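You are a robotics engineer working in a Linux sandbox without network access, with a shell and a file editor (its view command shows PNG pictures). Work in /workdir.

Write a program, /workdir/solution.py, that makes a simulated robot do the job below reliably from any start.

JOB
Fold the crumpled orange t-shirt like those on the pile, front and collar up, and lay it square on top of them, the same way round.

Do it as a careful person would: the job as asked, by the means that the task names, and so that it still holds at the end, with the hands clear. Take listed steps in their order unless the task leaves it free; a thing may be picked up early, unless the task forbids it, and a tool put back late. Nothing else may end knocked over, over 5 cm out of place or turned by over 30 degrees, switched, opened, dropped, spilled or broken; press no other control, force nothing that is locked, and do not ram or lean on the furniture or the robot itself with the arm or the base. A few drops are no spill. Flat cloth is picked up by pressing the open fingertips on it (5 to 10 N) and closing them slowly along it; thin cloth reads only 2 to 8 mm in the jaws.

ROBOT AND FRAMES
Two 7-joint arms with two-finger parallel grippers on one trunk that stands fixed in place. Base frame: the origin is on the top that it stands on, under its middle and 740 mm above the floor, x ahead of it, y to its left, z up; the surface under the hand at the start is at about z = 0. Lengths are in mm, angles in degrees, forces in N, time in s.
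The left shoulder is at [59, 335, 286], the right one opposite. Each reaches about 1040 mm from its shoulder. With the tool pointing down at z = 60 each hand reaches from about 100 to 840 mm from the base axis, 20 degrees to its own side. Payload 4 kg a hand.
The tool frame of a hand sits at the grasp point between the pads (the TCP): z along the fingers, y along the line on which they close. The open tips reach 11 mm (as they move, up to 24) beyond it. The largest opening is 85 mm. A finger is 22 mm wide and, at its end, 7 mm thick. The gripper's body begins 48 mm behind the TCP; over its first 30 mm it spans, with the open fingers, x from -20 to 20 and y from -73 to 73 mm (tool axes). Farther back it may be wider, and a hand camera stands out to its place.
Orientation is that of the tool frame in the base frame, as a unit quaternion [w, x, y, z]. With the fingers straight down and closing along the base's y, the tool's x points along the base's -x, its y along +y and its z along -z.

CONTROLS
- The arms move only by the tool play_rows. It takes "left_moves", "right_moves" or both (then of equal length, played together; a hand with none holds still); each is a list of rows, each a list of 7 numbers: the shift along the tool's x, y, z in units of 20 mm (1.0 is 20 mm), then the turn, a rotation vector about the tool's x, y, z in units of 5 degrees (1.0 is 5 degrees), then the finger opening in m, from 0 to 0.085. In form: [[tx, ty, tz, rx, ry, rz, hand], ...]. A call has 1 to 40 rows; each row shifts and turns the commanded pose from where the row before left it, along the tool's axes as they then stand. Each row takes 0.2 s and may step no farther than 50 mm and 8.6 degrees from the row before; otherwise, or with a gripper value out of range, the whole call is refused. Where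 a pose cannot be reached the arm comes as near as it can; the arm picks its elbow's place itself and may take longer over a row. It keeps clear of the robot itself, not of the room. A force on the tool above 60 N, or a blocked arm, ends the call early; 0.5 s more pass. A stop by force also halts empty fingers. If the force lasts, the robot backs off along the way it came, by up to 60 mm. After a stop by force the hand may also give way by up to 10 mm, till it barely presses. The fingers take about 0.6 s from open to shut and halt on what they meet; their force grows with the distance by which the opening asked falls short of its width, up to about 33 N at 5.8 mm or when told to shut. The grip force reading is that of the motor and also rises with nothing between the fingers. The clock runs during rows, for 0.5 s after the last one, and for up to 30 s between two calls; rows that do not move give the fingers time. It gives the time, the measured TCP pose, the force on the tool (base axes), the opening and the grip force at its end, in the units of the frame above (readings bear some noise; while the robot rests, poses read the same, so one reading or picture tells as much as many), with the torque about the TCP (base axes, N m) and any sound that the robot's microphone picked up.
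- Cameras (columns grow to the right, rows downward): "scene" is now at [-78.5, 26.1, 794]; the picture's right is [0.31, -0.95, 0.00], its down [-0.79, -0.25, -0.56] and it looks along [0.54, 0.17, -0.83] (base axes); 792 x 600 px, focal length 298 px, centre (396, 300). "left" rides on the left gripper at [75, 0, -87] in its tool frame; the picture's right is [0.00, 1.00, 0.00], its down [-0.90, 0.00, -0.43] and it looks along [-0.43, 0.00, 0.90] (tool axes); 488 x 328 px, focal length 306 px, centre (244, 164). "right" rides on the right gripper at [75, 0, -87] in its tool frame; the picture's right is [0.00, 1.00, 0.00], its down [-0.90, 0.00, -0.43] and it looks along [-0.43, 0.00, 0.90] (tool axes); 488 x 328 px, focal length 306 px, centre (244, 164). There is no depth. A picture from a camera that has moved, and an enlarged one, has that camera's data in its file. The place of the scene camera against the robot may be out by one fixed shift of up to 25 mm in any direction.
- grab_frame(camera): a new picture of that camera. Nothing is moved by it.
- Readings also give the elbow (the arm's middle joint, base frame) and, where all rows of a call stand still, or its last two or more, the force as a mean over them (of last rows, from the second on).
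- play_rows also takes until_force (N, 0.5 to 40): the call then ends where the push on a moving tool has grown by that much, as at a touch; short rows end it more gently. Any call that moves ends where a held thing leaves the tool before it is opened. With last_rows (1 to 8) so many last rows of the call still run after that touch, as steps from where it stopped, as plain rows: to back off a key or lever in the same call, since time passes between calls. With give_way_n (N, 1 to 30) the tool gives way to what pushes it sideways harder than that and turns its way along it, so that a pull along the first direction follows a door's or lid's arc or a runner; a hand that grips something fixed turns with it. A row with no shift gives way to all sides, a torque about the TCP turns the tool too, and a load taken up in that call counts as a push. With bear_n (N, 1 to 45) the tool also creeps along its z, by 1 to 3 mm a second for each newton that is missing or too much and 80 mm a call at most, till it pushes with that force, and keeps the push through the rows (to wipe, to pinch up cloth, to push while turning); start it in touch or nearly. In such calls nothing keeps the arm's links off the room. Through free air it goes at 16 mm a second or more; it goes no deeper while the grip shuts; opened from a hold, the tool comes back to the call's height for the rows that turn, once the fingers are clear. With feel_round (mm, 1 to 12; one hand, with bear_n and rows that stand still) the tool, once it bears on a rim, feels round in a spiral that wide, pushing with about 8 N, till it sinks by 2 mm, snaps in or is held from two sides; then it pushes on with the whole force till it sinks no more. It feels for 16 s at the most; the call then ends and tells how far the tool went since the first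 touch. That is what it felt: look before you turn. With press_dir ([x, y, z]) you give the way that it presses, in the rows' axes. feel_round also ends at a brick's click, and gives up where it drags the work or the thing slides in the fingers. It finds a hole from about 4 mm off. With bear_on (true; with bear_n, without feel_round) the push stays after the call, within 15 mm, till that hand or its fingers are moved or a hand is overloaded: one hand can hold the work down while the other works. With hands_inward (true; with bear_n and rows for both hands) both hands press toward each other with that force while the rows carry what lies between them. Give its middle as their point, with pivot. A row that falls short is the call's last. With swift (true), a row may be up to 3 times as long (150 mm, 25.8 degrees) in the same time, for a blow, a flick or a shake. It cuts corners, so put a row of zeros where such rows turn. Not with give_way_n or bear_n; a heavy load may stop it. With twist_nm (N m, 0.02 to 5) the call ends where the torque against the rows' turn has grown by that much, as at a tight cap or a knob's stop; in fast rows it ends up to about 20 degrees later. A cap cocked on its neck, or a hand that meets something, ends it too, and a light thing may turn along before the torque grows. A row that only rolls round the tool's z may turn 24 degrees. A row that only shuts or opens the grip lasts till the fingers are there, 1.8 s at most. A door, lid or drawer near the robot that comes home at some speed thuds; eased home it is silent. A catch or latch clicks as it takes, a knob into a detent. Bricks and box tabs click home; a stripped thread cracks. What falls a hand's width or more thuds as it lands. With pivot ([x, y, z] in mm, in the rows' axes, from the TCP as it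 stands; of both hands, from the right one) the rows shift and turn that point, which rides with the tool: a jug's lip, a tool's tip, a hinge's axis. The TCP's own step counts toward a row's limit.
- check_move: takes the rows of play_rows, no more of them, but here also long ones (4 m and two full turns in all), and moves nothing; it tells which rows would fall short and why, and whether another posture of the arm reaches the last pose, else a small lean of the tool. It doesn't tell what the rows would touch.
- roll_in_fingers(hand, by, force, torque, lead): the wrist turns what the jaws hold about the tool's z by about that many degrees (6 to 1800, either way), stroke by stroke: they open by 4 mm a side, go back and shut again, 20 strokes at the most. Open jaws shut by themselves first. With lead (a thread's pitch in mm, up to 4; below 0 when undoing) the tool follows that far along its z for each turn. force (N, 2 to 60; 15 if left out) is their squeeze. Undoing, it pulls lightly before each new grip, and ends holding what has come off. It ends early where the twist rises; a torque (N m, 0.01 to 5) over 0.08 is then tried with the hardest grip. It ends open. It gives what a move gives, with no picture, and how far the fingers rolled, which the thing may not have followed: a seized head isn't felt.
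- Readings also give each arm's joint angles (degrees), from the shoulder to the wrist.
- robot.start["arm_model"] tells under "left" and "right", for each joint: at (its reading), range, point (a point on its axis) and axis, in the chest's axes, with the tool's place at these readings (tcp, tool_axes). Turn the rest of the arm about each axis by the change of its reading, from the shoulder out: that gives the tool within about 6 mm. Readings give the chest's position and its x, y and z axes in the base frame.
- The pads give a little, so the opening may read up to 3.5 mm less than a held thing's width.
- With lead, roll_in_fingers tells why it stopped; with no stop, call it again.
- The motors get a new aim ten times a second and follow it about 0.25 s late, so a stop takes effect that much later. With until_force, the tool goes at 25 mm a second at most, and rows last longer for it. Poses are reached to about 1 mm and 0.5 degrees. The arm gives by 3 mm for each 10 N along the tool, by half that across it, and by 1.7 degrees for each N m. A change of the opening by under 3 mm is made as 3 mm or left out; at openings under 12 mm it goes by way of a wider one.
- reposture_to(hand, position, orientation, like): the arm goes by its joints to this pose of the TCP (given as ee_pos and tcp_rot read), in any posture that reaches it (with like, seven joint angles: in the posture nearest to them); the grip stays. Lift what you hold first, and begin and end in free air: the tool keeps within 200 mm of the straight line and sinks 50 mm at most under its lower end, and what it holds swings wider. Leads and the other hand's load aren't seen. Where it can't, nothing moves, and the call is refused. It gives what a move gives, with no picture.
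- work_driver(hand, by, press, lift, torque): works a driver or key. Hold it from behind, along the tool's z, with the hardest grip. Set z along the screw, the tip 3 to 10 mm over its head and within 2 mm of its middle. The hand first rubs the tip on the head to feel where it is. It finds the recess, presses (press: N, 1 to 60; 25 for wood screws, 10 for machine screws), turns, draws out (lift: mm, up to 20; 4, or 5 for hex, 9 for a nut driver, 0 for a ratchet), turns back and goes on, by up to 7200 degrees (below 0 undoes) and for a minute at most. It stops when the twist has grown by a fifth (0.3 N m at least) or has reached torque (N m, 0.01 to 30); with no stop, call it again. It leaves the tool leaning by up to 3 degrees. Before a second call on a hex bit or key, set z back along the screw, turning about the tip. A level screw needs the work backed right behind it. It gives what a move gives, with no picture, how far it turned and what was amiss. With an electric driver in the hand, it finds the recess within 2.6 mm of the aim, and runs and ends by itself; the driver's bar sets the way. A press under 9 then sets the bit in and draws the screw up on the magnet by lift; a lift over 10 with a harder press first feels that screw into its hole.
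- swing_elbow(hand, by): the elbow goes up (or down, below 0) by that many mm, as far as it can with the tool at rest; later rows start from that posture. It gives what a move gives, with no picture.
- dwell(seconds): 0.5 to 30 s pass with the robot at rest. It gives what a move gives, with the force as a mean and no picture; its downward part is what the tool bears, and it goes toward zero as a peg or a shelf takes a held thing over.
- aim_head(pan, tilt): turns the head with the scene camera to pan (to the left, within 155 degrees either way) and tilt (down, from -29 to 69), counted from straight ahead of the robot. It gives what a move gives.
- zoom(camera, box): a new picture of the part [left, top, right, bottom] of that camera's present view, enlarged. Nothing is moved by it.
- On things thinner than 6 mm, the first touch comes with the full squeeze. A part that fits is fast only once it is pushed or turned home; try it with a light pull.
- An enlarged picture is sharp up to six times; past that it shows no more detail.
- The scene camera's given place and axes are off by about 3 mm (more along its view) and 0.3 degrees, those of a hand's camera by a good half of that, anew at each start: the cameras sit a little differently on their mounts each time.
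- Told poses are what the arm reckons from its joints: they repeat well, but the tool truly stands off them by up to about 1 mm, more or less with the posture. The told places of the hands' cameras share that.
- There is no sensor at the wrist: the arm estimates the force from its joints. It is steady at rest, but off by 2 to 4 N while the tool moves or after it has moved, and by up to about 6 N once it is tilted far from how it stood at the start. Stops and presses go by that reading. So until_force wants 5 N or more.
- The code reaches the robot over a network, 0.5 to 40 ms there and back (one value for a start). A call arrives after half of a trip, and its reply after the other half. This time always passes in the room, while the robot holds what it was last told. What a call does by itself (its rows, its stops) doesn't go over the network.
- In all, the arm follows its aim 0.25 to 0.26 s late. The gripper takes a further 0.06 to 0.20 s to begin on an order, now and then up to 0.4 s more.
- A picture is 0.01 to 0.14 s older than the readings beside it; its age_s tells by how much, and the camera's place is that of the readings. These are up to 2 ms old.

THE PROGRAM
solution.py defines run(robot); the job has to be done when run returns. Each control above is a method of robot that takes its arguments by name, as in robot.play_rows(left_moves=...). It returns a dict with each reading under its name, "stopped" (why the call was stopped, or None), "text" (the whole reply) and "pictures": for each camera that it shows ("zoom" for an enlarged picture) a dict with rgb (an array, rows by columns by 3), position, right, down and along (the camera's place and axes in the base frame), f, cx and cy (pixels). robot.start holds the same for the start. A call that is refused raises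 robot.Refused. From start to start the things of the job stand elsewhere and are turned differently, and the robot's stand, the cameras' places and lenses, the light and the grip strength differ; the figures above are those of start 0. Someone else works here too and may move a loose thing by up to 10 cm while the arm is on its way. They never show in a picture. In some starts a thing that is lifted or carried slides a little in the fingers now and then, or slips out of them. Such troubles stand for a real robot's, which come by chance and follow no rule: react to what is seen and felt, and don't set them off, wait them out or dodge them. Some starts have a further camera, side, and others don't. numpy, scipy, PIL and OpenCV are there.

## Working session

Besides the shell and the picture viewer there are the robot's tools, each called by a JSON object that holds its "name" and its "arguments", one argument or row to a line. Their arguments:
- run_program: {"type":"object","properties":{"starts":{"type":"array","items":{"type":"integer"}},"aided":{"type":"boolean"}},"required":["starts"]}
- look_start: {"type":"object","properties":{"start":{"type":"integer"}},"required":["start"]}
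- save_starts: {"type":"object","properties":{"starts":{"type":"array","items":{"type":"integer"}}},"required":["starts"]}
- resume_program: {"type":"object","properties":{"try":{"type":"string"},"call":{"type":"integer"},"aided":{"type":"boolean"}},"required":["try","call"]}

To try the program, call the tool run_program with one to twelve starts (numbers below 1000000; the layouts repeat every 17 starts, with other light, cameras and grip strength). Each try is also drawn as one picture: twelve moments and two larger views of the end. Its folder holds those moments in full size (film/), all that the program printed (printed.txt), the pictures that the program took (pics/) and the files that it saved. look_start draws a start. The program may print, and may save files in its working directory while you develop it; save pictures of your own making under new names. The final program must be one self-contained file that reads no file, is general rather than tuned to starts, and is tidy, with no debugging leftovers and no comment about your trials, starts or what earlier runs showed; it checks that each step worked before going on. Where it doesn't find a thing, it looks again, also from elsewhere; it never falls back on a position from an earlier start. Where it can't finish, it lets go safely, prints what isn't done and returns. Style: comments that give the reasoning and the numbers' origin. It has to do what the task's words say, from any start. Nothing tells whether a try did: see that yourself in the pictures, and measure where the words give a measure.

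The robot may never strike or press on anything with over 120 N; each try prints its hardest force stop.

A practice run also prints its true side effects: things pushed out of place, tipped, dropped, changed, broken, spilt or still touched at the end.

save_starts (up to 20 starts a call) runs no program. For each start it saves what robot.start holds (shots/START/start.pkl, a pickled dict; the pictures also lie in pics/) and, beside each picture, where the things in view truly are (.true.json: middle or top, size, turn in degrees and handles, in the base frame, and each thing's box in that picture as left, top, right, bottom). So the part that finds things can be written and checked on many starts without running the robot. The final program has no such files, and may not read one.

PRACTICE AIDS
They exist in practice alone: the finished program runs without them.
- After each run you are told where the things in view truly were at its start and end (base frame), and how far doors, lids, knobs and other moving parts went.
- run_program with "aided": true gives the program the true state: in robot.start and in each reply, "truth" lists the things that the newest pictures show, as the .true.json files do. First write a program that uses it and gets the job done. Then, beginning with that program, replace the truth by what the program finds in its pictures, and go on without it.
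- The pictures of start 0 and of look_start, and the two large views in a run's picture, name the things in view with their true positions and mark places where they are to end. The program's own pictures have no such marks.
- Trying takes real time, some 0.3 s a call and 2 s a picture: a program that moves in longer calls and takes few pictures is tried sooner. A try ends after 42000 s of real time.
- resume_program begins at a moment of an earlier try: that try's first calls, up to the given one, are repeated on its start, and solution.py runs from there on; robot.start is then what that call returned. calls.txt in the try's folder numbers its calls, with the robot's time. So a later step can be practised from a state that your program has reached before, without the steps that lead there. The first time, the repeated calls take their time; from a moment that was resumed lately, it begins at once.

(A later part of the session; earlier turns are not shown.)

```bash
cd /workdir/dev; cat src/d_*.py src/e_*.py
```

```text
# ------------------------------------------------------------------- views
# All seeing is done with the hand cameras, whose places are known best.  Their
# pictures are mapped onto a plan of the table: row = y, column = x.
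CELL, PLAN_ORIGIN, PLAN_SIZE = 2., np.array([-600., -1200]), (900, 1200)
# Picture axes in the tool frame: right, down, along.
CAMERA_AXES = np.array([[0, 1, 0], [-.9017, 0, -.4323], [-.4323, 0, .9017]])
FIELD = np.array([.77, .51])       # slopes of the picture's edges, less a small margin


def cells_to_mm(cells):
    return PLAN_ORIGIN + CELL * np.asarray(cells, float)


def look_up(plan, xy):
    """Values of a plan at points; those outside it get the value at its rim."""
    column, row = np.moveaxis(np.clip(np.rint((xy - PLAN_ORIGIN) / CELL), 0, np.array(PLAN_SIZE) - 1).astype(int), -1, 0)
    return plan[row, column]


def filled(polygon):
    plan = np.zeros(PLAN_SIZE[::-1], np.uint8)
    return cv2.fillPoly(plan, [np.rint((polygon - PLAN_ORIGIN) / CELL).astype(np.int32)], 1) > 0


def distance_to(mask):
    return CELL * np.minimum(cv2.distanceTransform((~mask).astype(np.uint8), cv2.DIST_L2, 5), 1000)


def opened(mask, width):
    """A mask without its parts that are narrower than this."""
    return cv2.morphologyEx(mask.astype(np.uint8), cv2.MORPH_OPEN, np.ones([int(width / CELL) | 1] * 2)) > 0


def outlines(mask, least):
    """Outer outlines of the patches of at least this area, largest first."""
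    found = cv2.findContours(mask.astype(np.uint8), cv2.RETR_EXTERNAL, cv2.CHAIN_APPROX_NONE)[0]
    found = sorted(found, key=cv2.contourArea, reverse=True)
    return [cells_to_mm(c[:, 0]) for c in found if cv2.contourArea(c) * CELL ** 2 >= least]


def area(outline):
    return cv2.contourArea(outline.astype(np.float32))


def covering(hand, poses):
    """Centres and radii of balls that cover an arm; the first seven are its upper arm."""
    balls = posture(hand, poses)[0]
    chain = np.concatenate([np.broadcast_to(SHOULDER[hand], balls[..., :1, :].shape), balls[..., :9, :]], -2)
    _, y, z = tool_axes(poses)
    links = [chain[..., i // 2, :] / 2 + chain[..., (i + 1) // 2, :] / 2 for i in range(19)]
    fingers = [poses[..., :3] - back * z + side * (poses[..., 6:] / 2 + 5) * y for back in (8, 30, 52) for side in (-1, 1)]
    return np.concatenate([np.stack(links + fingers, -2), balls[..., 9:FINGERS, :]], -2), np.array([62] * 19 + [18] * 6 + [38] * 4)


def blocked(eye, rays, centres, radii):
    """Which lines of sight meet a ball."""
    centres = centres - eye[..., None, :]
    grazing = np.sqrt(np.maximum(dot(centres, centres) - radii ** 2, 0))
    return (rays / length(rays)[..., None] @ np.swapaxes(centres, -1, -2) > grazing[..., None, :]).any(-1)


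def unhidden(hand, poses, eye, axes, rays):
    """Which lines of sight of a hand's camera miss its fingers, its arm and the robot's posts."""
    slopes = rays @ np.swapaxes(axes, -1, -2)
    across, down = np.moveaxis(slopes[..., :2] / np.maximum(slopes[..., 2:], 1e-3), -1, 0)
    # The fingers rise from the lower edge of the picture; their tips are 125 mm from the lens.
    opening = poses[..., 6:]
    beside = abs(across) - opening / 2 / 125 + .01
    hidden = (down > .125 - (OPEN - opening) / 1200) & (beside > 0) & (beside < .08 + down)
    posts = np.array([(x, y, z, radius + 12) for x, y, radius, top in POSTS for z in range(0, top, 35)], float)
    centres, radii = covering(hand, poses)
    return ~(hidden | blocked(eye, rays, posts[:, :3], posts[:, 3]) | blocked(eye, rays, centres[..., :7, :], radii[:7]))


def sights(hand, poses, points):
    """The camera's place at these poses, its rays to the points, and which of them it shows."""
    tcp, tool = tool_frame(poses)
    eye, axes = tcp + tool @ CAMERA_AT, CAMERA_AXES @ np.swapaxes(tool, -1, -2)
    rays = points - eye[..., None, :]
    slopes = rays @ np.swapaxes(axes, -1, -2)
    return eye, rays, (abs(slopes[..., :2]) < FIELD * slopes[..., 2:]).all(-1) & unhidden(hand, poses, eye, axes, rays)


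def vantages(hand, centre):
    """Poses all over the hand's reach from which its camera looks at a point of the table."""
    turn, radius, z, roll = grid((-75, -45, -22, 0, 22, 45, 75), range(200, 701, 70), range(250, 571, 80), range(-135, 136, 45)).T
    course = np.clip(heading(hand, centre) + turn, *{'left': (-70, 115), 'right': (-115, 70)}[hand])    # in front of the posts
    poses = np.c_[around(hand, course, radius), z, course + roll, np.zeros((len(z), 2)), np.full(len(z), OPEN)]
    for _ in range(3):
        tcp, tool = tool_frame(poses)
        eye = tcp + tool @ CAMERA_AT
        away = centre - eye[:, :2]
        # The camera looks 26 degrees toward the fingers; the free part of its picture is 5 degrees above that.
        poses[:, 4:6] = unit(bearing(away)) * np.degrees(np.arctan2(length(away), eye[:, 2]))[:, None] + 21 * unit(poses[:, 3])
    return poses[length(poses[:, 4:6]) < 62]


class View:
    """A picture of a hand camera, without the parts that show the robot itself."""

    def __init__(self, picture, hand, poses):
        self.eye, self.focal = np.array(picture['position'], float), picture['f']
        self.axes = np.array([picture[k] for k in ('right', 'down', 'along')], float)
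        # Pixel indices name pixel centres, half a pixel in from the picture's own coordinates.
        self.centre = np.array([picture['cx'], picture['cy']]) - .5
        self.colour = cv2.GaussianBlur(picture['rgb'].astype(np.float32), (0, 0), .8) + 1
        height, width = self.colour.shape[:2]
        rays = at(grid(range(2, width, 4), range(2, height, 4)) - self.centre, self.focal) @ self.axes
        clear = (unhidden(hand, poses[hand], self.eye, self.axes, rays)
                 & ~blocked(self.eye, rays, *covering(OTHER[hand], poses[OTHER[hand]])))
        clear = clear.reshape(len(range(2, width, 4)), -1).T
        self.valid = cv2.resize(clear.astype(np.float32), (width, height)) > .9
        red, green, blue = np.moveaxis(self.colour, -1, 0)
        # Ratios of the channels hold in light and shade, but not from one light or camera to the next.  The
        # cloth has 27 to 45 % as much blue as red and the table 2.2 times that, so the limit is set between them.
        warm = self.valid & (red > 25) & (green > .42 * red) & (green < .9 * red)
        sure = (blue / red)[warm & (blue < .48 * red)]
        self.orange = warm & (blue < red * (min(1.45 * np.median(sure), .61) if len(sure) > 600 else .48))

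    def plan(self, image, height=0):
        """An image of this view on the plan, taken to lie at that height; 0 where it is not seen."""
        steps = np.stack([(CELL, 0, 0), (0, CELL, 0), at(PLAN_ORIGIN, height) - self.eye], 1)
        lens = np.array([[self.focal, 0, self.centre[0]], [0, self.focal, self.centre[1]], [0, 0, 1]])
        return cv2.warpPerspective(image.astype(np.float32), lens @ self.axes @ steps, PLAN_SIZE,
                                   flags=cv2.INTER_LINEAR | cv2.WARP_INVERSE_MAP)

    def sample(self, image, points):
        """Values of an image at points in the room, and whether the view shows these."""
        slopes = (points - self.eye) @ self.axes.T
        where = (self.centre + self.focal * slopes[:, :2] / np.maximum(slopes[:, 2:], 1)).astype(np.float32)[None]
        values, shown = (cv2.remap(i.astype(np.float32), where, None, cv2.INTER_LINEAR)[0] for i in (image, self.valid))
        return values, shown > .99

    def ground(self):
        """The point of the table's plane behind each pixel."""
        rays = at(np.moveaxis(np.indices(self.valid.shape)[::-1], 0, -1) - self.centre, self.focal) @ self.axes
        return self.eye[:2] - rays[..., :2] * self.eye[2] / np.minimum(rays[..., 2:], -1)

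    def shirt(self):
        """The orange cloth with its print and the blur round its edge."""
        return ndimage.maximum_filter(ndimage.binary_fill_holes(self.orange), 19)

    def seen(self, height=0):
        return self.plan(self.valid, height) > .99


# -------------------------------------------------------------------- room

def blend(views, image_of, height=0):
    """Mean of an image over the views on the plan, and where any of them sees."""
    total, count = 0, 0
    for view in views:
        seen = view.seen(height)
        total, count = total + (view.plan(image_of(view), height).T * seen.T).T, count + seen
    return (total.T / np.maximum(count, 1).T).T, count > 0


def find_table(views):
    """The table's four edges as (outward normal, offset), and those of them that are walls.

    An edge lies in the table's plane, so it falls on the same line in all views,
    and it is darker on its outer side: the floor, or the shadow in the seam to a
    wall.  Beyond a seam it gets bright again, and that tells the walls.
    """
    slope, count = 0, 0
    for view in views:
        shade = cv2.GaussianBlur(view.plan(np.log(view.colour.sum(-1))), (0, 0), 1.5)
        seen = cv2.erode(view.seen().astype(np.uint8), np.ones((11, 11)))
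        slope, count = slope + np.stack(np.gradient(shade)[::-1], -1) * seen[..., None], count + seen
    darker = -slope / np.maximum(count, 1)[..., None] / CELL
    rows, columns = np.nonzero(length(darker) > .008)       # 0.8 % a mm: above stains and soft shadows
    points, normals = cells_to_mm(np.c_[columns, rows]), bearing(darker[rows, columns])
    feet = np.array(POSTS, float)[:3, :2]

    def line(angle):
        offsets = points[abs(wrap(normals - angle)) < 12] @ unit(angle)
        votes, bins = np.histogram(offsets, np.arange((feet @ unit(angle)).max() + 35, 1500, 4))
        votes = np.convolve(votes, (1, 2, 1), 'same')
        return votes.max(), bins[votes.argmax()] + 2

    turn = max(np.arange(0, 90, .5), key=lambda a: sum(line(a + side)[0] for side in (0, 90, 180, 270)))
    edges = [(unit(turn + side), line(turn + side)[1]) for side in (0, 90, 180, 270)]
    corners = np.array([n * d + m * e for (n, d), (m, e) in zip(edges, edges[1:] + edges[:1])])
    light, seen = blend(views, lambda view: view.colour.sum(-1))
    walls = []
    for (normal, offset), a, b in zip(edges, np.roll(corners, 1, 0), corners):
        spots = np.linspace(a, b, 60)[:, None] + np.array([4, 8, 12, 60])[:, None] * normal
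        values = look_up(light, spots)[look_up(seen, spots).all(1)]
        if len(values) > 10 and np.median(values[:, :3].min(1) / values[:, 3]) < .85:
            walls.append((normal, offset + 8))
    return corners, walls


def rectangle(outline, near):
    """Frame at the centre of the least rectangle round an outline, turned least from `near`; its size."""
    centre, _, angle = cv2.minAreaRect(outline.astype(np.float32))
    frame = np.array([*centre, near + wrap(angle - near, 90)])
    return frame, np.ptp(to_local(frame, outline), axis=0)


class Pile:
    """The folded shirts: a frame at their middle with y toward the collar, their size and height."""

    def __init__(self, frame, size, top):
        self.frame, self.size, self.top = frame, size, top
        self.body = size - (4, 12)       # what to fold to: folds spread a little, and the collar's points stand out

    def local(self, margin=0):
        half = self.size / 2 + margin
        return box(half[0], -half[1], half[1])

    def outline(self, margin=0):
        return to_world(self.frame, self.local(margin))


class Room:
    """The table, its walls, and what stands on it apart from the orange shirt."""

    def __init__(self, views):
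        self.corners, self.walls = find_table(views)
        self.top = filled(self.corners)
        self.to_edge = distance_to(~self.top) - distance_to(self.top)
        # What the survey could not see counts as taken, except right round the robot's own posts.
        self.things = np.zeros_like(self.top)
        posts = np.any([filled(box(105, -105, 105) + (x, y)) for x, y, _, _ in POSTS[:3]], 0)
        self.blind = opened(self.top & ~np.any([view.seen() for view in views], 0) & ~posts, 50)
        self.note(views)

    def tint(self, view):
        """Colour of each pixel as against the bare table's, whatever the light and the camera's cast."""
        tint = np.log(view.colour[..., ::2] / view.colour[..., 1:2])
        on_table = look_up(self.top, view.ground()) & view.valid & ~view.orange
        if on_table.sum() < 2000:
            return np.zeros_like(tint)
        light = view.colour.sum(-1)
        return tint - np.median(tint[on_table & (light >= np.median(light[on_table]))], 0)

    def foreign(self, views, height):
        """Where the views show something that is not the table, and where the shirt does not hide that.

        The table's own tint varies by 0.05; a pale blue basket differs from it by 0.2.
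        """
        other = blend(views, lambda view: (length(self.tint(view)) > .13) & ~view.shirt(), height)[0]
        shown = blend(views, lambda view: ~view.shirt(), height)[0]
        return opened((other > shown / 2) & (shown > .3) & (self.to_edge > 12), 14), shown > .3

    def note(self, views):
        """Bring the plan of the things up to date where these views see."""
        foreign, shown = self.foreign(views, 20)
        self.things = opened(np.where(shown, foreign, self.things), 14)
        self.outlines = [cv2.convexHull(o.astype(np.float32))[:, 0].astype(float) for o in outlines(self.things, 2500)]
        self.to_things = distance_to(np.any([self.blind] + [filled(o) for o in self.outlines], 0))

    def cramp(self, cloth):
        """How tight it is for cloth to lie at these points."""
        to_posts = np.min([length(cloth - (x, y)) - radius for x, y, radius, _ in POSTS[:3]], 0)
        return (excess(look_up(self.to_edge, cloth).min(-1), 45, -5) + excess(to_posts.min(-1), 45, 5)
                + excess(look_up(self.to_things, cloth).min(-1), 70, 15))

    def pile_outline(self):
        """The thing whose size is most like that of a shirt folded in thirds and in half."""
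        misfits = [abs(np.log(np.sort(rectangle(o, 0)[1]) / (.58 * 2 * HEM, NECK[1] / 2))).max() for o in self.outlines]
        return self.outlines[np.argmin(misfits)] if misfits and min(misfits) < .25 else None

    def measure_pile(self, view, near, top):
        """The top shirt of the pile, from a view that shows all four sides; None if it does not."""
        tint = view.plan(self.tint(view), top - 6)        # its rounded rim lies a little below its top
        seen = view.seen(top - 6)
        known = filled(near) & seen & (length(tint) > .13)
        if known.sum() * CELL ** 2 < 5000:
            return None
        colour = np.median(tint[known], 0)
        same = opened(seen & (length(tint - colour) < length(colour) / 2) & (self.to_edge > 0), 6)
        found = [o for o in outlines(same, 15000) if length(o.mean(0) - near.mean(0)) < 200]
        if not found or np.mean(look_up(distance_to(~seen), found[0]) < 6) > .15:       # a whole side is 22 %
            return None
        frame, size = rectangle(found[0], 0)
        if size[0] > size[1]:
            frame, size = rectangle(found[0], frame[2] + 90)
        # A print sits on the chest, and that lies toward the fold, away from the collar.
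        printed = (distance_to(~filled(found[0])) > 8) & ~same
        if printed.sum() * CELL ** 2 < 300:
            return None
        if to_local(frame, cells_to_mm(np.argwhere(printed)[:, ::-1])).mean(0)[1] > 0:
            frame[2] = wrap(frame[2] + 180)
        return Pile(frame, size + 10, top)                # the rim's last 5 mm are lost in its shadow
```

```bash
cd /workdir/dev; cat src/f_*.py
```

```text
# ----------------------------------------------------------------- strokes
# The shirt's right half, lying flat: x from its middle, y from its hem.  These
# are the measures of the small t-shirt, taken from pictures of it laid out.
HEM, ARMPIT, SLEEVE, SEAM, NECK, NAPE = 160, (161, 252), (205, 360), (130, 392), (50, 428), (0, 413)
CUFFS = 470        # between two hands that hold it taut by its cuffs

# A stroke gives each hand that takes part a list of poses in some frame, as a
# rule a grip and then the way along which the cloth is led.
SPARE = 11         # the outer finger comes down this far outside the cloth's edge
THIN, THICK = 39, 60   # openings for a bare edge and for one with more layers a little way behind it
OVERHANG = 54      # the collar is laid this far past the hem, which makes the front as long as on the pile
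FOLD = 52
AJAR = 13          # down to this opening the fingers close slowly; by then the cloth has risen between them


def grip(edge, inward, opening=THIN, lean=2):
    """The pose of a pinch on an edge: its inner finger stays, its outer one sweeps the edge in.

    On a stack the fingers lean, so that the outer one is on the table while the
    inner one is on top of the cloth.
    """
    along = unit(inward)
    return pose(np.asarray(edge) + along * (opening - SPARE), max(2.5, .45 * lean), inward + 90, along * lean, opening)


def inward_of(grips):
    """A grip's direction into the cloth and its lean; it always leans that way a little."""
    along = unit(grips[..., 3] - 90)
    lean = dot(grips[..., 4:6], along)
    return along * np.sign(lean)[..., None], abs(lean)


def tipping(grip):
    """A grip's tilt about the line on which the fingers close."""
    return dot(grip[4:6], unit(grip[3]))


def over(grips):
    """Where the open hand waits above a grip."""
    poses = grips.copy()
    poses[..., :3] += at(-inward_of(grips)[0] * grips[..., 6:] / 2, CLEAR)
    return poses


def way(points, inward=90, tilt=(0, 0)):
    return [pose(p[:2], p[2], inward + 90, tilt) for p in points]


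def arc(start, end, height, inward, count):
    """Half an ellipse from one point over to another."""
    angles = np.linspace(0, np.pi, count + 1)[1:, None]
    start, end = np.asarray(start, float), np.asarray(end, float)
    return way(start + (end - start) * (1 - np.cos(angles)) / 2 + np.sin(angles) * [0, 0, height], inward)


def pair(side):
    """Each hand with the sign of its x, given that of the left one."""
    return ('left', side), ('right', -side)


def drag(hand):
    """Hang the shirt from one point and draw it down along -y: its lowest point trails."""
    return {hand: way([(0, 440, 496), (0, 220, 255), (0, 0, 12)])}


def spread(side, span):
    """Hang it from two tips and draw it down along -y, so that it falls open behind the hands."""
    return {h: way([(s * span / 2, 400, 400), (s * span / 2, 200, 200), (s * span / 2, 0, 11)], 90 + 90 * s)
            for h, s in pair(side)}


def take_hem(side, half=HEM, edges=(0, 0)):
    """Grips on the hem's corners; `edges` tells where its edge lies at either hand."""
    return {h: [grip((s * (half - 10), y), 90)] for (h, s), y in zip(pair(side), edges)}


def lay_by_hem(side):
    """The collar touches first; the hands travel the shirt's length, or a pleat would be left across it."""
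    return {h: way([(s * (HEM - 12), y, z) for y, z in ((447, 426), (242, 216), (47, 24), (22, 9))]) for h, s in pair(side)}


def take_side(side, sleeve_hand, sleeve=(SLEEVE[0], SLEEVE[1] - 14), hem=(HEM, 14)):
    return {h: [grip((side * x, y), 90 + 90 * side)] for h, (x, y) in ((sleeve_hand, sleeve), (OTHER[sleeve_hand], hem))}


def fold_side(grips, side, half_width, count=2):
    """Fold one side in by its sleeve and its hem corner; the bend takes up 8 mm of cloth.

    The sleeve is let go higher up, since the other one may lie there already.
    """
    stroke = {}
    for hand, (first,) in grips.items():
        end = side * (2 * half_width + 8) - first[0]
        stroke[hand] = [first, *arc(first[:3], (end, first[1], 24 if first[1] > ARMPIT[1] else 11), .45 * abs(end - first[0]), 90 + 90 * side, count)]
    return stroke


def tow(side, half_span, distance):
    """Draw the strip nearer by its hem."""
    grips = {h: grip((s * half_span, 0), 90, lean=4) for h, s in pair(side)}
    return {h: [g, *way([(g[0], g[1] - distance, 9)])] for h, g in grips.items()}


def fold_in_half(side, spots):
    """Take the strip by its shoulders, flaps and all, and bring them over to the hem.

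    The hands rise and sink at less than 45 degrees, so that they never pull at the half that stays.
    """
    stroke = {}
    for hand, s in pair(side):
        x = spots[s][0] + 2 * s                    # a little wider keeps the collar edge taut
        stroke[hand] = [grip(spots[s], -90, THICK, 5), *way([(x, 200, 165), (x, THICK - SPARE - OVERHANG, 26)], -90)]
    return stroke


def take_packet(side, half_span, size):
    """Take the folded shirt (frame at its middle, y to the collar) by its fold, so that both halves hang down."""
    return {h: [grip((s * half_span, -size / 2), 90, FOLD, 9),
                *way([(s * half_span, 90 - size / 2, 76), (s * half_span, 180 - size / 2, size + 20)])]
            for h, s in pair(side)}


def lay_packet(side, half_span, size, top):
    """The collar touches first.  The hands sink as fast as they travel, so that nothing slides on what lies below."""
    hang = size - (FOLD - SPARE)
    steps = ((-20, hang + 70), (0, hang + 22), (hang / 2, hang / 2 + 24), (hang + 4, 22))
    return {h: way([(s * half_span, size / 2 - y, top + z) for y, z in steps], 90, (0, 15)) for h, s in pair(side)}


def put(frame, stroke):
    """A stroke in a frame, or in each of many frames."""
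    return {h: placed(np.asarray(frame)[..., None, :], np.array(poses)) for h, poses in stroke.items()}


def slant(poses):
    """How far the line from the right hand to the left one is turned from lying square across the robot."""
    return wrap(bearing(np.subtract(poses['left'], poses['right'])) - 90)


def joined(first, second):
    """One stroke after another.  Two hands turn with the line between them, so that the cloth is not wrung."""
    stroke = {}
    for hand in first:
        old = np.array(first[hand])
        new = np.array(np.broadcast_to(second[hand], old.shape[:-2] + second[hand].shape[-2:]))
        if len(first) == 2:
            turn = slant(second) - slant(first)[..., -1:]
        else:
            turn = heading(hand, new) - heading(hand, old)[..., -1:]
        new[..., 3] = old[..., -1:, 3] + turn
        stroke[hand] = np.concatenate([old, new], -2)
    return stroke


def moved(frames, x, y, turn=0):
    return np.concatenate([to_world(frames, np.array([x, y], float)), frames[..., 2:] + turn], -1)


def sideways(frames, end):
    """The shirt's own frame after it was spread by one side, with its hem toward this end of the x axis."""
    return moved(frames, end * 180, HEM - 28, end * 90)


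def rate(room, stroke, keep=7):
    """Strain of a stroke with the best tilts and each camera on its better side; and the stroke so done.

    For many frames at once, only the strains are given.
    """
    fits = {}
    for hand, poses in stroke.items():
        both = np.stack([poses, poses + [0, 0, 0, 180, 0, 0, 0]], -3)
        grips = int(poses[..., 0, 6].max() > 0)
        # Rather than roll the wrist near its stop, a hand twists the tuft that it holds.
        roll = roll_of(hand, both)
        roll += wrap(roll[..., :1]) - roll[..., :1]
        twist = np.clip(np.clip(roll, -135, 135) - roll, -50, 50) * (np.arange(roll.shape[-1]) >= grips)
        both[..., 3] += twist
        if len(stroke) == 2:
            # A camera that stands out toward a near hand needs both hands to lean apart.
            across = (stroke[OTHER[hand]] - poses)[..., None, :, :2]
            facing = (dot(unit(both[..., 3]), across) > .7 * length(across)) & (length(across) < 220)
            both[..., 4:6] += 10 * facing[..., None] * unit(both[..., 3])
        first = both[..., :grips, :]
        parts = [eased(hand, first, room.walls, keep, over(first)), eased(hand, both[..., grips:, :], room.walls, keep)]
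        options, balls, strain = (np.concatenate(p, axis) for p, axis in zip(zip(*parts), (-3, -4, -2)))
        middle = np.concatenate([over(first), both[..., grips:, :]], -2)[..., :2]       # the open gripper is 146 mm wide
        near = excess(look_up(room.to_things, middle), 95, 62) + excess(look_up(room.to_edge, both[..., :2]), 45, 10)
        extra = excess(abs(roll + twist), 160, 185) + (twist / 30) ** 2 + near * (both[..., 2] < 40)
        options[..., grips:, :, :] = both[..., grips:, None, :]      # along the way, the tilts are chosen when it is played
        fits[hand] = options, balls, strain + extra[..., None]
    hands = [h for h in HANDS if h in stroke]
    # The axes are: frames, first camera's side, second one's, poses, first tilt, second tilt.
    total = fits[hands[0]][2][..., :, None, :, :, None]
    if len(hands) == 2:
        total = total + fits['right'][2][..., None, :, :, None, :] + crowding(
            fits['left'][1][..., :, None, :, :, None, :, :], fits['right'][1][..., None, :, :, None, :, :, :])
    each = total.min((-1, -2))
    whole = (each.max(-1) + each.mean(-1)) / 2
    if whole.ndim > 2:
        return whole.min((-1, -2)), None
    sides = np.unravel_index(whole.argmin(), whole.shape)
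    tilts = np.array([np.unravel_index(t.argmin(), t.shape) for t in total[sides]]).T
    stroke = {h: fits[h][0][side, np.arange(len(tilt)), tilt] for h, side, tilt in zip(hands, sides, tilts)}
    for poses in stroke.values():
        # A tipped finger works with the low third of its 22 mm, so the hand is set off till that is on the spot.
        poses[:, :2] += np.clip(tipping(poses[0]), -8, 8) * unit(poses[:, 3])
    return whole.min(), stroke


def least(room, *strokes, keep=1):
    return np.min([rate(room, stroke, keep)[0] for stroke in strokes], 0)


def patch(half_widths):
    """Points that cover a shape given as (y, half width) pairs."""
    rows, widths = np.array(half_widths, float).T
    rows_at = np.unique(np.r_[rows, np.arange(rows[0], rows[-1], 60)])
    return np.array([(share * np.interp(y, rows, widths), y) for y in rows_at for share in np.linspace(-1, 1, 7)])


def best_frame(room, cloth, costs):
    """The frame on the table in which the cloth has room and the strokes strain the arms least."""
    def ranked(frames, keep):
        total = room.cramp(to_world(frames[:, None], cloth))
        for cost, count in zip([None, *costs], np.geomspace(keep, keep / 10, len(costs) + 1)):
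            total = total + (cost(frames) if cost else 0)
            order = np.argsort(total)[:int(count)]
            frames, total = frames[order], total[order]
        return frames, total

    spots = grid(np.arange(0, 900, 35), np.arange(-800, 800, 35))
    spots = spots[(look_up(room.to_edge, spots) > 0)
                  & (np.max([length(spots - SHOULDER[h][:2]) for h in HANDS], 0) < 1000)]
    frames = np.array([(*spot, turn) for spot in spots for turn in range(0, 360, 10)], float)
    frames, total = ranked(frames[room.cramp(to_world(frames[:, None], cloth)) < 2 * LIMIT], 4000)
    if not len(frames):
        raise Trouble('there is no room on the table')
    frames, total = ranked((frames[:4, None] + grid((-14, 0, 14), (-14, 0, 14), (-4, 0, 4))).reshape(-1, 3), 1000)
    return frames[0], total[0]


DRAGGED = patch(((-25, 40), (250, 125), (480, 100)))
SPREAD = patch(((-30, 240), (200, 230), (365, 170)))
FLAT = patch(((0, HEM), (250, HEM + 10), (360, SLEEVE[0]), (NECK[1], 60)))
STRIP = patch(((0, 92), (NECK[1], 92)))
PACKET = patch(((-45, 120), (230, 120)))
TOWS = (0, *range(40, 221, 15))


class Layout:
    """Where on the table each step is done."""

    def __init__(self, room, pile):
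        self.room, self.pile = room, pile
        _, self.shift, self.side = min(((*self.pile_place(pile, side), side) for side in (-1, 1)), key=lambda found: found[0])
        # Folding in half turns the collar end round, so the hands' sides swap between the two frames.
        self.flat = best_frame(room, FLAT, [
            lambda f: least(room, put(f, lay_by_hem(-self.side))),
            lambda f: np.maximum(*[least(room, put(f, take_hem(side))) for side in (1, -1)]),
            lambda f: self.side_fold(f, 1),
            lambda f: self.side_fold(f, -1),
            self.last_steps])[0]
        self.drags = {h: best_frame(room, DRAGGED, [
            lambda f: least(room, put(f, drag(h))),
            lambda f: least(room, put(f, {h: [grip((0, -20), 90)], OTHER[h]: [grip((0, 470), -90)]})),
            lambda f: least(room, put(f, {OTHER[h]: [grip((0, 280), -90)]}))])[0] for h in HANDS}
        self.spread, _, self.spread_side = min(((*best_frame(room, SPREAD, [
            lambda f: least(room, put(f, spread(side, CUFFS))),
            lambda f: least(room, put(moved(f, 0, 340, 180), take_hem(-side))),
            lambda f: least(room, *[put(sideways(f, end), take_hem(s)) for end in (1, -1) for s in (1, -1)]),
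            *[lambda f, h=h, s=s: least(room, put(f, {h: [grip((s * 90, 330), -90 - s * 35)],
                                                      OTHER[h]: [grip((-s * 220, 0), 90 - s * 55)]}))
              for h, s in pair(side)]]), side) for side in (-1, 1)), key=lambda found: found[1])
        self.planned_cramp = self.cramp()

    def cramp(self):
        places = (self.flat, FLAT), (self.spread, SPREAD), *[(frame, DRAGGED) for frame in self.drags.values()]
        return sum(self.room.cramp(to_world(frame, shape)) for frame, shape in places)

    def outdated(self):
        """Whether something has come to stand in the way since."""
        return self.cramp() > self.planned_cramp + LIMIT

    def onto_pile(self, side, frame):
        return put(frame, lay_packet(side, self.pile.body[0] / 2 - 22, self.pile.body[1], self.pile.top))

    def pile_place(self, pile, side):
        """The least strain of laying the shirt on the pile, and how far the pile must slide along its axes for that."""
        shifts = np.array([(0, 0)] + [unit(a) * d for a in (0, 90, 180, 270) for d in range(40, 321, 40)])
        frames = np.array([moved(pile.frame, *shift) for shift in shifts])
        cost = 6 * (length(shifts) > 0) + length(shifts) / 80 + least(self.room, self.onto_pile(side, frames), keep=4)
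        cost += excess(look_up(self.room.to_edge, to_world(frames[:, None], pile.local())).min(-1), 20, -5)
        return cost.min(), shifts[cost.argmin()]

    def side_fold(self, frames, side):
        return least(self.room, *[put(frames, fold_side(take_side(side, h), side, self.pile.body[0] / 2)) for h in HANDS])

    def finishing(self, frames, distance):
        """Strain of the last steps if the strip is first towed this far."""
        half, size = self.pile.body[0] / 2, self.pile.body[1]
        towed = moved(frames, 0, -distance)
        carry = joined(put(moved(towed, 0, size / 2 - OVERHANG, 180), take_packet(self.side, half - 22, size)),
                       self.onto_pile(self.side, moved(self.pile.frame, *self.shift)))
        carry = {h: poses[..., [0, 2, 3, -1], :] for h, poses in carry.items()}
        cost = least(self.room, put(towed, fold_in_half(-self.side, {s: (s * (half - 26), 420) for s in (1, -1)})), keep=4) + least(self.room, carry, keep=4)
        if distance:
            cost = cost + 2 + least(self.room, put(frames, tow(-self.side, half - 20, distance)), keep=4)
        return cost + self.room.cramp(to_world(towed[..., None, :], STRIP))

    def last_steps(self, frames):
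        return np.min([self.finishing(frames, distance) for distance in TOWS[::4]], 0)
```

```bash
cd /workdir/dev; cat src/g_*.py
```

```text
# ------------------------------------------------------------------- shirt
HALF_OUTLINE = np.array([(0, 0), (HEM, 0), ARMPIT, SLEEVE, SEAM, NECK, NAPE], float)
BODY = border(np.r_[HALF_OUTLINE, HALF_OUTLINE[-2:0:-1] * (-1, 1)], 12)
BODY = BODY[(BODY[:, 1] < ARMPIT[1] - 25) | (abs(BODY[:, 0]) < 100)]     # the sleeves lie differently each time
PRINT = 2750       # the area of the picture on its chest
DISC = np.array([spot for spot in grid(*[range(-48, 49, 6)] * 2) if length(spot) < 50])


class Shirt:
    """The orange shirt as seen from above.  Where views overlap, the earlier one counts."""

    def __init__(self, views, room, height):
        self.views = views
        cloth = seen = np.zeros(PLAN_SIZE[::-1], bool)
        for view in views:
            cloth, seen = np.where(seen, cloth, view.plan(view.orange, height) > .5), seen | view.seen(height)
        cloth &= seen & (room.to_edge > -100)
        found = outlines(~opened(~cloth, 6), 3000)
        self.found = bool(found)
        if not found:
            return
        self.trace(found[0])
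        inside = filled(found[0])
        self.whole = look_up(distance_to(~seen), self.outline).min() > 6
        self.to_print = distance_to(~cloth & inside)
        self.print = cells_to_mm(np.argwhere(opened(inside & seen & ~cloth, 8))[:, ::-1])
        self.shows_print = len(self.print) * CELL ** 2 > PRINT / 4

    def trace(self, line):
        """Note the outline, anticlockwise and with a point every 2 mm, and its corners and notches."""
        self.depth = distance_to(~filled(line)) - distance_to(filled(line))       # negative outside the cloth
        line = line[::-1] if cv2.contourArea(line.astype(np.float32), True) < 0 else line
        line = ndimage.gaussian_filter1d(line, 1.5, axis=0, mode='wrap')
        along = np.cumsum(length(line - np.roll(line, 1, 0)))
        line = self.outline = np.stack([np.interp(np.arange(0, along[-1], CELL), along, c, period=along[-1]) for c in line.T], 1)
        bend = wrap(bearing(np.roll(line, -18, 0) - line) - bearing(line - np.roll(line, 18, 0)))
        self.corners, self.notches = (np.flatnonzero((b > 45) & (b == ndimage.maximum_filter1d(b, 41, mode='wrap')))
                                      for b in (bend, -bend))

    def inward(self, point):
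        """The bearing into the cloth from a point of its outline."""
        return bearing(DISC[look_up(self.depth, point + DISC) > 0].mean(0))

    def farthest(self, point):
        return self.outline[np.argmax(length(self.outline - point))]

    def neighbours(self, frame):
        """Two tips to hold next, after a lay by two others that ended on the x axis of this frame.

        The shirt falls open when it hangs from two neighbours among its sleeves and hem corners.
        """
        line, count = self.outline, len(self.outline)
        x, y = to_local(frame, line).T
        ends = {way: line[np.argmax(-way * x - y)] for way in (1, -1)}      # reached along the outline either way
        free = self.corners[y[self.corners] > 90]
        # A free sleeve has a corner within 110 mm of its armpit's notch; on the hem's side there is none so near.
        cuffs = [(way * (corner - notch) % count * CELL, notch, way)
                 for notch in self.notches[y[self.notches] > 70] for corner in free for way in (1, -1)]
        if not cuffs or min(cuffs)[0] > 110:
            lowest = line[max(free, key=y.__getitem__, default=np.argmax(y))]
            return lowest, min(ends.values(), key=lambda end: abs(length(end - lowest) - 2 * HEM))
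        _, notch, way = min(cuffs)
        along = way * (free - notch) % count * CELL
        cuff = line[free[np.argmax(along * (along < 170))]]                 # the cuff's upper corner
        # The end that was held beyond its shoulder is the other sleeve if it is far off, or else the neck.
        if length(ends[way] - cuff) > 320:
            return cuff, ends[way]
        return cuff, next((tip for tip in line[free[np.argsort(-along)]] if length(tip - cuff) > 220), ends[-way])

    def edge(self, frame, axis, sign, where):
        """How far the cloth reaches along an axis of a frame, in a finger's width round `where` on the other axis."""
        local = to_local(frame, self.outline)
        off = abs(local[:, 1 - axis] - where)
        return np.max(sign * local[off < off.min() + 5, axis])

    def cuff(self, frame, side):
        """The upper corner of a sleeve of the flat shirt."""
        return self.outline[np.argmax(to_local(frame, self.outline) @ (side, .5))]

    def askew(self, frame):
        """Whether a sleeve is tucked in or the collar is off the middle: the body, a tube, has rolled off its seams."""
        x = to_local(frame, self.outline)[:, 0]
        collar = np.subtract(*[self.edge(frame, 0, side, NAPE[1] - 5) for side in (1, -1)]) / 2
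        return min(x.max(), -x.min()) < HEM + 12 or abs(collar) > 21

    def droops(self, frame):
        """Whether a shoulder has a pleat; smooth, it reaches out 165 mm just below its seam."""
        return min(self.edge(frame, 0, side, SEAM[1] - 12) for side in (1, -1)) < 146

    def side_grips(self, frame, side, sleeve_hand):
        """Grips on one side of the flat shirt: on the sleeve's tip and on the hem's corner."""
        sleeve = to_local(frame, self.cuff(frame, side))[1] - 14
        return take_side(side, sleeve_hand, *[(self.edge(frame, 0, side, y), y) for y in (sleeve, 14)])

    def hem(self):
        """The hem's frame and half width if it lies open: a straight edge of its length between square corners."""
        line, count, corners = self.outline, len(self.outline), self.corners
        best = None, 1
        for a, b in ((a, b) for a in corners for b in corners if 1.55 * HEM < length(line[b] - line[a]) < 2.15 * HEM):
            frame = np.array([*(line[a] + line[b]) / 2, bearing(line[b] - line[a])])
            local = to_local(frame, np.roll(line, -a, 0))
            end = (b - a) % count
            sides = local[-np.arange(20, 70)] - local[0], local[(end + np.arange(20, 70)) % count] - local[end]
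            misfit = max(abs(local[:end, 1]).max() / 30, abs(wrap(bearing(np.concatenate(sides)) - 90)).max() / 30)
            if misfit < best[1]:
                best = (frame, local[end, 0]), misfit
        return best[0]

    def fit(self, points, frame):
        """The frame near the given one in which these points lie best on the outline, and their misfit.

        The misfit leaves out the worst twentieth of them: a turned-up corner does not count.
        """
        for step in (16, 8, 4, 2, 1):
            frames = frame + grid(*[range(-2, 3)] * 3) * (step, step, step / 4)
            frame = frames[np.minimum(abs(look_up(self.depth, to_world(frames[:, None], points))), 25).mean(-1).argmin()]
        return frame, np.percentile(abs(look_up(self.depth, to_world(frame, points))), 95)

    def faces_up(self, frame):
        """Whether all the print shows on this frame's middle line, toward -y: a twist or a loose flap hides some."""
        if len(self.print) * CELL ** 2 < .8 * PRINT:
            return False
        x, y = to_local(frame, self.print).mean(0)
        return abs(x) < 18 and y < -18

    def squared(self, near):
        """Frame and size of the rectangle that the shirt fills, and by how much its outline strays from that.

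        Each side lies where the outline runs along it for the most part.  Whatever sticks out counts, but for
        slivers of light round an edge; the rounded corners and the neck's dip, a tenth of the outline, do not.
        """
        outline = (outlines(opened(self.depth > 0, 8), 0) or [self.outline])[0]
        frame = rectangle(outline, near)[0]
        for _ in range(3):
            local = to_local(frame, self.outline)
            sides = np.r_[local.T, -local.T] / np.tile(np.ptp(local, axis=0), 2)[:, None]
            sides = [local[(sides.argmax(0) == i) & (abs(sides[1 - i % 2]) < .4)] for i in range(4)]
            if min(map(len, sides)) < 10:
                return frame, np.ptp(local, axis=0), np.inf
            reach = np.array([np.median(side[:, i % 2]) for i, side in enumerate(sides)])
            slant = np.mean([np.polyfit(side[:, 1], side[:, 0], 1)[0] for side in sides[::2]])
            frame = moved(frame, *(reach[:2] + reach[2:]) / 2, -np.degrees(slant))
        size = reach[:2] - reach[2:]
        beyond = (abs(to_local(frame, outline)) - size / 2).max(1)
        return frame, size, max(beyond.max(), -np.percentile(beyond, 10))
```

```bash
cd /workdir/dev; cat src/h_*.py
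```

```text
# ------------------------------------------------------------------ skills

def astride(grip, opening):
    """The pose in which a grip's inner finger stands in its place while the hand is open so far."""
    inward, lean = inward_of(grip)
    slope = np.sin(np.radians(lean))
    corner = 9 * abs(np.sin(np.radians(tipping(grip))))     # a tipped finger stands on its corner
    # The outer finger, 7 mm thick, is aimed 1.5 mm into the table; the arm's give makes 5 N of that.
    return changed(grip, -inward * opening / 2, corner + max(grip[2], (opening + 7) * slope - 1.5) - opening / 2 * slope, opening)


def spanned(poses, span):
    """Poses of both hands, moved apart or together to this distance."""
    line = poses['left'][..., :2] - poses['right'][..., :2]
    shift = line * (span / length(line) - 1)[..., None] / 2
    return {h: poses[h] + np.concatenate([sign * shift, 0 * poses[h][..., 2:]], -1) for h, sign in pair(1)}


def bridge(start, end, bulge):
    """A way from some poses to others for hands that hold the shirt: up first, and never farther apart."""
    share = np.array([0, .15, .3, .5, .7, .85, 1])

    def between(a, b):
        return np.linspace(a, b, 21)[np.rint(20 * share).astype(int)]

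    ways = {h: between(start[h], end[h]) for h in start}
    middle = np.mean([way[:, :2] for way in ways.values()], 0)
    middle += unit(bearing(middle)) * bulge * np.sin(np.pi * share)[:, None]
    half = 0
    if len(ways) == 2:
        spans = [length(poses['left'][:2] - poses['right'][:2]) for poses in (start, end)]
        half = unit(90 + between(slant(start), slant(end))) * between(*spans)[:, None] / 2
    for hand, way in ways.items():
        way[:, :2] = middle + half * dict(pair(1))[hand]
        way[:, 2] = np.interp(share, (0, .5), (max(start[hand][2], CLEAR), end[hand][2]))
        way[:, 3] = heading(hand, way) + between(roll_of(hand, start[hand]), wrap(roll_of(hand, end[hand])))
        way[:, 6] = 0
    return {h: list(way) for h, way in ways.items()}


class Hands:
    """Looking, pinching, leading the cloth and letting it go."""

    def __init__(self, robot):
        self.robot, self.arms, self.room, self.holding = robot, Arms(robot), None, []

    def view(self, hand):
        return View(self.robot.grab_frame(camera=hand)['pictures'][hand], hand, self.arms.pose)

    def sweep(self):
        """Views of the whole table, from poses near the robot and high above what stands there."""
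        arms, views = self.arms, []
        if self.room:
            arms.travel(AT_REST)
        arms.move({h: [changed(p, around(h, heading(h, p), 330) - p[:2], z=330)] for h, p in arms.pose.items()})
        for hand in HANDS:
            arms.straighten(hand, lookout(hand, np.clip(heading(hand, arms.pose[hand]), -25, 25), 370, 440, 25))
        for place in [(a, 420, 510, 35) for a in (-50, 0, 45)] + [(a, 290, 450, 4) for a in (45, 0, -60)]:
            # The walls are not known yet, so the hands keep their lean: it holds the wrists back over the robot.
            arms.play(paced({h: np.array(arms.swing(h, lookout(h, *place))) for h in HANDS}, 46))
            views += [self.view(h) for h in HANDS]
        return views

    def effort(self, hand, poses):
        """The price of going to poses: about 0.05 a row."""
        now = self.arms.pose[hand]
        roll = wrap(roll_of(hand, poses)) - roll_of(hand, now)
        return length(poses[:, :3] - now[:3]) / 900 + abs(roll) / 160

    def look_at(self, points):
        """Bring one camera over the points and the other to where it sees the rest; the hands in that order."""
        options = {}
        for hand in HANDS:
            poses = vantages(hand, points[:, :2].mean(0))
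            balls, strain = strain_of(hand, poses, self.room.walls)
            poses, balls, strain = (part[strain < LIMIT / 2] for part in (poses, balls, strain))
            eye, rays, shown = sights(hand, poses, points)
            # Near and steep is best: then the unknown height of the cloth matters least.
            blur = (length(rays) / 500 + 4 * (length(rays[..., :2]) / rays[..., 2]) ** 2).mean(1)
            options[hand] = poses, balls, eye, rays, shown, strain + self.effort(hand, poses), blur
        scores = {h: cost + blur + 30 * (~shown).mean(1) for h, (*_, shown, cost, blur) in options.items()}
        first = min(HANDS, key=lambda h: scores[h].min() if len(scores[h]) else np.inf)
        second = OTHER[first]
        goal, goal_balls, goal_eye, goal_rays, seen = (part[scores[first].argmin()] for part in options[first][:5])
        poses, balls, eye, rays, shown, cost, blur = options[second]
        shown = shown & ~blocked(eye, rays, *covering(first, goal))
        seen = seen & ~blocked(goal_eye, goal_rays, *covering(second, poses))
        score = cost + blur / 8 + 2 * crowding(balls, goal_balls) + (20 * ~seen + 20 * ~(seen | shown) + ~shown).mean(1)
        self.arms.travel({first: goal, second: poses[score.argmin()]})
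        return first, second

    def find_shirt(self, points, height):
        """Look at the shirt where it is expected; if it isn't all there, look where it goes on, or everywhere."""
        views = []
        for _ in range(3):
            for rank, hand in enumerate(self.look_at(at(points, height))):
                views.insert(rank, self.view(hand))
                shirt = Shirt(views, self.room, height)
                if shirt.found and shirt.whole:
                    self.room.note(views[:1])
                    return shirt
            if not shirt.found:
                shirt = Shirt(self.sweep(), self.room, height)
                if not shirt.found:
                    raise Trouble('the orange shirt is nowhere in view')
            middle = shirt.outline.mean(0)
            points = middle + 1.25 * (shirt.outline[::20] - middle)
        return shirt

    def park(self, hand, way):
        """A pose for an idle hand, clear of the other one's way and of the cloth that hangs from that."""
        others = np.concatenate(np.linspace(way[:-1], way[1:], 5))
        angle, radius, z = grid(range(-105, 106, 15), (270, 350, 430), (250, 350, 450)).T
        now = self.arms.pose[hand]
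        poses = np.c_[around(hand, angle, radius), z, angle + np.clip(roll_of(hand, now), -90, 90),
                      unit(angle) * (z[:, None] - 250) / 8, np.full(len(z), OPEN)]
        balls, strain = strain_of(hand, poses, self.room.walls)
        near = crowding(balls[:, None], posture(OTHER[hand], others)[0]) + excess(length(poses[:, None, :2] - others[:, :2]), 350, 120)
        return poses[np.argmin(strain + near.max(1) + self.effort(hand, poses))]

    def easiest(self, strokes, limit=2 * LIMIT):
        """The number of the stroke that strains the arms least, and that stroke with its tilts; None if none will do."""
        ratings = [rate(self.room, stroke) for stroke in strokes]
        choice = int(np.argmin([strain for strain, _ in ratings]))
        return (choice, ratings[choice][1]) if ratings[choice][0] < limit else None

    def approach(self, stroke, goals):
        """Bring hands to where a stroke begins, and an idle one out of its way."""
        for hand, poses in stroke.items():
            if OTHER[hand] not in stroke:
                goals[OTHER[hand]] = self.park(OTHER[hand], [goals[hand], *poses])
        self.arms.travel(goals)

    def feel(self, hand):
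        """Lower a hand till it touches; the height of its fingertips there."""
        now = self.arms.pose[hand]
        if not self.arms.play({hand: [changed(now, z=z) for z in np.arange(now[2] - 5, -12, -5)]}, until_force=6):
            raise Trouble('a hand met nothing on its way down')
        return self.arms.pose[hand][2]

    def height_at(self, point):
        """The height of what stands at a point, by touch."""
        found = self.easiest([{h: pose(point, 40, camera, opening=20)[None]} for h in HANDS for camera in range(0, 180, 30)])
        if not found:
            raise Trouble('no hand reaches the pile')
        (hand, (probe,)), = found[1].items()
        self.approach(found[1], {hand: changed(probe, z=CLEAR)})
        height = self.feel(hand) - 9 * np.sin(np.radians(length(probe[4:6])))
        self.arms.move({hand: [changed(self.arms.pose[hand], z=height + CLEAR)]})
        return height

    def aim(self, hand, grip, shirt):
        """Check from close by that the shirt lies as it was seen, and set the grip on its edge anew."""
        view, (inward, lean) = self.view(hand), inward_of(grip)
        spots = grip[:2] + 1.8 * DISC
        depth = np.where(look_up(shirt.to_print, spots) > 30, look_up(shirt.depth, spots), 0)
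        if all(np.mean(shown & (abs(depth) > 22) & ((cloth > .5) != (depth > 0))) > .05
               for cloth, shown in (view.sample(view.orange, at(spots, height)) for height in (8, 25, 45))):
            raise Trouble('the shirt is not where it was seen')
        edge = grip[:2] - inward * (grip[6] - SPARE)
        spots = edge + turned(grid(range(-16, 17), (-7, 0, 7)), bearing(inward))
        cloth, shown = (part.reshape(-1, 3) for part in view.sample(view.orange, at(spots, 1 + lean)))
        first = np.argmax((cloth > .5).any(1))
        return changed(grip, inward * (first - 16)) if first and shown.all() else grip

    def pinch(self, shirt, stroke, heap):
        """Take hold at a stroke's grips: on edges of the cloth, or on a heap of unknown height."""
        grips = {h: poses[0] for h, poses in stroke.items()}
        self.approach(stroke, {h: over(grip) for h, grip in grips.items()})
        if heap:
            for hand in grips:
                self.feel(hand)
            rows = {h: [changed(self.arms.pose[h], opening=o) for o in np.linspace(grip[6], AJAR, 7)] for h, grip in grips.items()}
        else:
            grips = {h: self.aim(h, grip, shirt) for h, grip in grips.items()}
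            rows = {h: [changed(astride(grip, o), opening=max(o, AJAR)) for o in np.linspace(grip[6], 0, 7)] for h, grip in grips.items()}
            self.arms.play({h: [changed(r[0], z=r[0][2] + up) for up in (62, 26, 7, 0)] for h, r in rows.items()})
        self.holding = list(grips)
        if all(inward_of(grip)[1] < 6 for grip in grips.values()):
            self.arms.play(rows, bear_n=7)
        else:                                      # pressing on the folded shirt would keep the outer finger off the table
            self.arms.play({h: r[1:] for h, r in rows.items()})
        # The order to shut goes by itself: a row that only shuts lasts till the fingers are there.
        self.arms.play({h: [changed(self.arms.pose[h], opening=0)] for h in grips})
        self.check_hold()

    def held(self):
        return [h for h in self.holding if self.arms.holds(h)]

    def check_hold(self):
        if self.held() != self.holding:
            raise Trouble('a hand holds no cloth')

    def carry(self, goals):
        """Bring the cloth to poses of the hands that hold it."""
        start, plans = {h: self.arms.pose[h] for h in goals}, []
        for bulge in (0, 70, -70, 140):
            plans.append(self.arms.plan(bridge(start, goals, bulge), 42))
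            if plans[-1][1] < LIMIT / 2:
                break
        tracks, strain = min(plans, key=lambda plan: plan[1])
        if strain > 2 * LIMIT:
            raise Trouble('no free way for the shirt')
        self.arms.play(tracks)
        self.check_hold()

    def span(self):
        return length(self.arms.pose['left'][:2] - self.arms.pose['right'][:2])

    def stretch(self, span):
        """Draw the hands apart to this span, or till the cloth between them is taut; the span to go on with."""
        if span - self.span() < 8:
            return span
        goals = spanned(self.arms.pose, span)
        count = int((span - self.span()) / 9) + 1
        taut = self.arms.play({h: np.linspace(self.arms.pose[h], goals[h], count + 1)[1:] for h in HANDS}, until_force=5)
        self.check_hold()
        return self.span() - 8 * taut

    def release(self, directions, opening, wipe):
        """Open with the trailing finger standing still, wipe on so far, and rise.

        Wiping smooths the tuft out and leaves nothing on the fingers, but it draws a loose flap along.
        """
        now, far = self.arms.pose, opening / 2 + wipe
        rows = [(opening / 4, 0), *[(d, 0) for d in np.linspace(opening / 2, far, 4)], (far, 35), (far, 70)]
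        self.arms.play({h: [changed(now[h], d * along, now[h][2] + up, np.clip(2 * d, 16, opening)) for d, up in rows]
                        for h, along in directions.items()})
        self.holding = []

    def lead(self, stroke, step, hang=None, span=None, opening=16, wipe=27):
        """Lead the cloth along a stroke in rows of `step` mm, and let it go.

        It is carried to the pose numbered `hang`, and there stretched to `span` at the most.
        """
        rest = {h: poses[hang or 1:] for h, poses in stroke.items()}
        if hang:
            if hang > 1:
                self.arms.move({h: list(poses[1:hang]) for h, poses in stroke.items()}, step)
            if span:
                rest = spanned(rest, min(span, self.span()))
            self.carry({h: poses[0] for h, poses in rest.items()})
            if span:
                rest = spanned(rest, self.stretch(span))
            rest = {h: poses[1:] for h, poses in rest.items()}
        self.arms.move({h: list(poses) for h, poses in rest.items()}, step)
        self.check_hold()
        self.release({h: unit(bearing(poses[-1] - poses[-2])) for h, poses in stroke.items()}, opening, wipe)

    def lead_alone(self, hand, stroke):
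        """Lead the cloth along a stroke with the one hand that still holds it; the other makes way."""
        idle, self.holding = OTHER[hand], [hand]
        stroke = joined({hand: [self.arms.pose[hand]]}, stroke)
        self.arms.move({idle: self.arms.swing(idle, self.park(idle, stroke[hand]))})
        self.lead(stroke, 42, hang=1)

    def let_go(self):
        """After trouble: set down what is still held, open, and lift the hands clear."""
        arms, held = self.arms, self.held()
        self.holding = []
        steps = [lambda: arms.move({h: [changed(arms.pose[h], z=min(arms.pose[h][2], CLEAR))] for h in held})] if held else []
        steps += [lambda: arms.play({h: [changed(p, opening=max(p[6], THIN))] for h, p in arms.pose.items()}),
                  lambda: arms.move({h: [changed(p, z=max(p[2], 1.5 * CLEAR))] for h, p in arms.pose.items()})]
        for step in steps:
            try:
                step()
            except Trouble as trouble:
                print('while letting go:', trouble)

    def push(self, pile, shift):
        """Slide the pile by the sides of the open fingers, set against its lowest shirt."""
        along, options = unit(bearing(shift)), []
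        # The fingers are 22 mm wide.  They lean back a little and reach down as far as they may, so that both meet
        # the lowest shirt and neither meets the one above it.
        contact = -along * (abs(along) @ pile.size / 2 + 12)
        spots = to_world(pile.frame, np.array([contact - 22 * along, contact + shift]))
        ahead = pile.frame[2] + bearing(shift)
        for hand, flip, lean, sideways in ((h, f, l, s) for h in HANDS for f in (0, 180) for l in (9, 20, 32) for s in range(-28, 29, 7)):
            z = max(9, 3 + np.sin(np.radians([lean, abs(sideways)])) @ (11, THICK / 2 + 7))
            poses = np.array([pose(spot, z, ahead + flip, turned((lean, sideways), ahead), THICK) for spot in spots])
            strain = strain_of(hand, np.linspace(*poses, 5), self.room.walls)[1].max()
            options.append((strain + (lean - 9) / 6 + abs(sideways) / 7, hand, poses))
        strain, hand, poses = min(options, key=lambda option: option[0])
        if strain > 2 * LIMIT:
            raise Trouble('the pile cannot be pushed from there')
        self.approach({hand: poses}, {hand: changed(poses[0], z=poses[0, 2] + CLEAR)})
        back = changed(poses[1], -22 * unit(ahead))
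        for goal, step in ((poses[0], 30), (poses[1], 12), (back, 20), (changed(back, z=CLEAR), 45)):
            now = self.arms.pose[hand]
            self.arms.play({hand: paced({hand: np.array([now, [*goal[:3], *now[3:]]])}, step)[hand][1:]})
```

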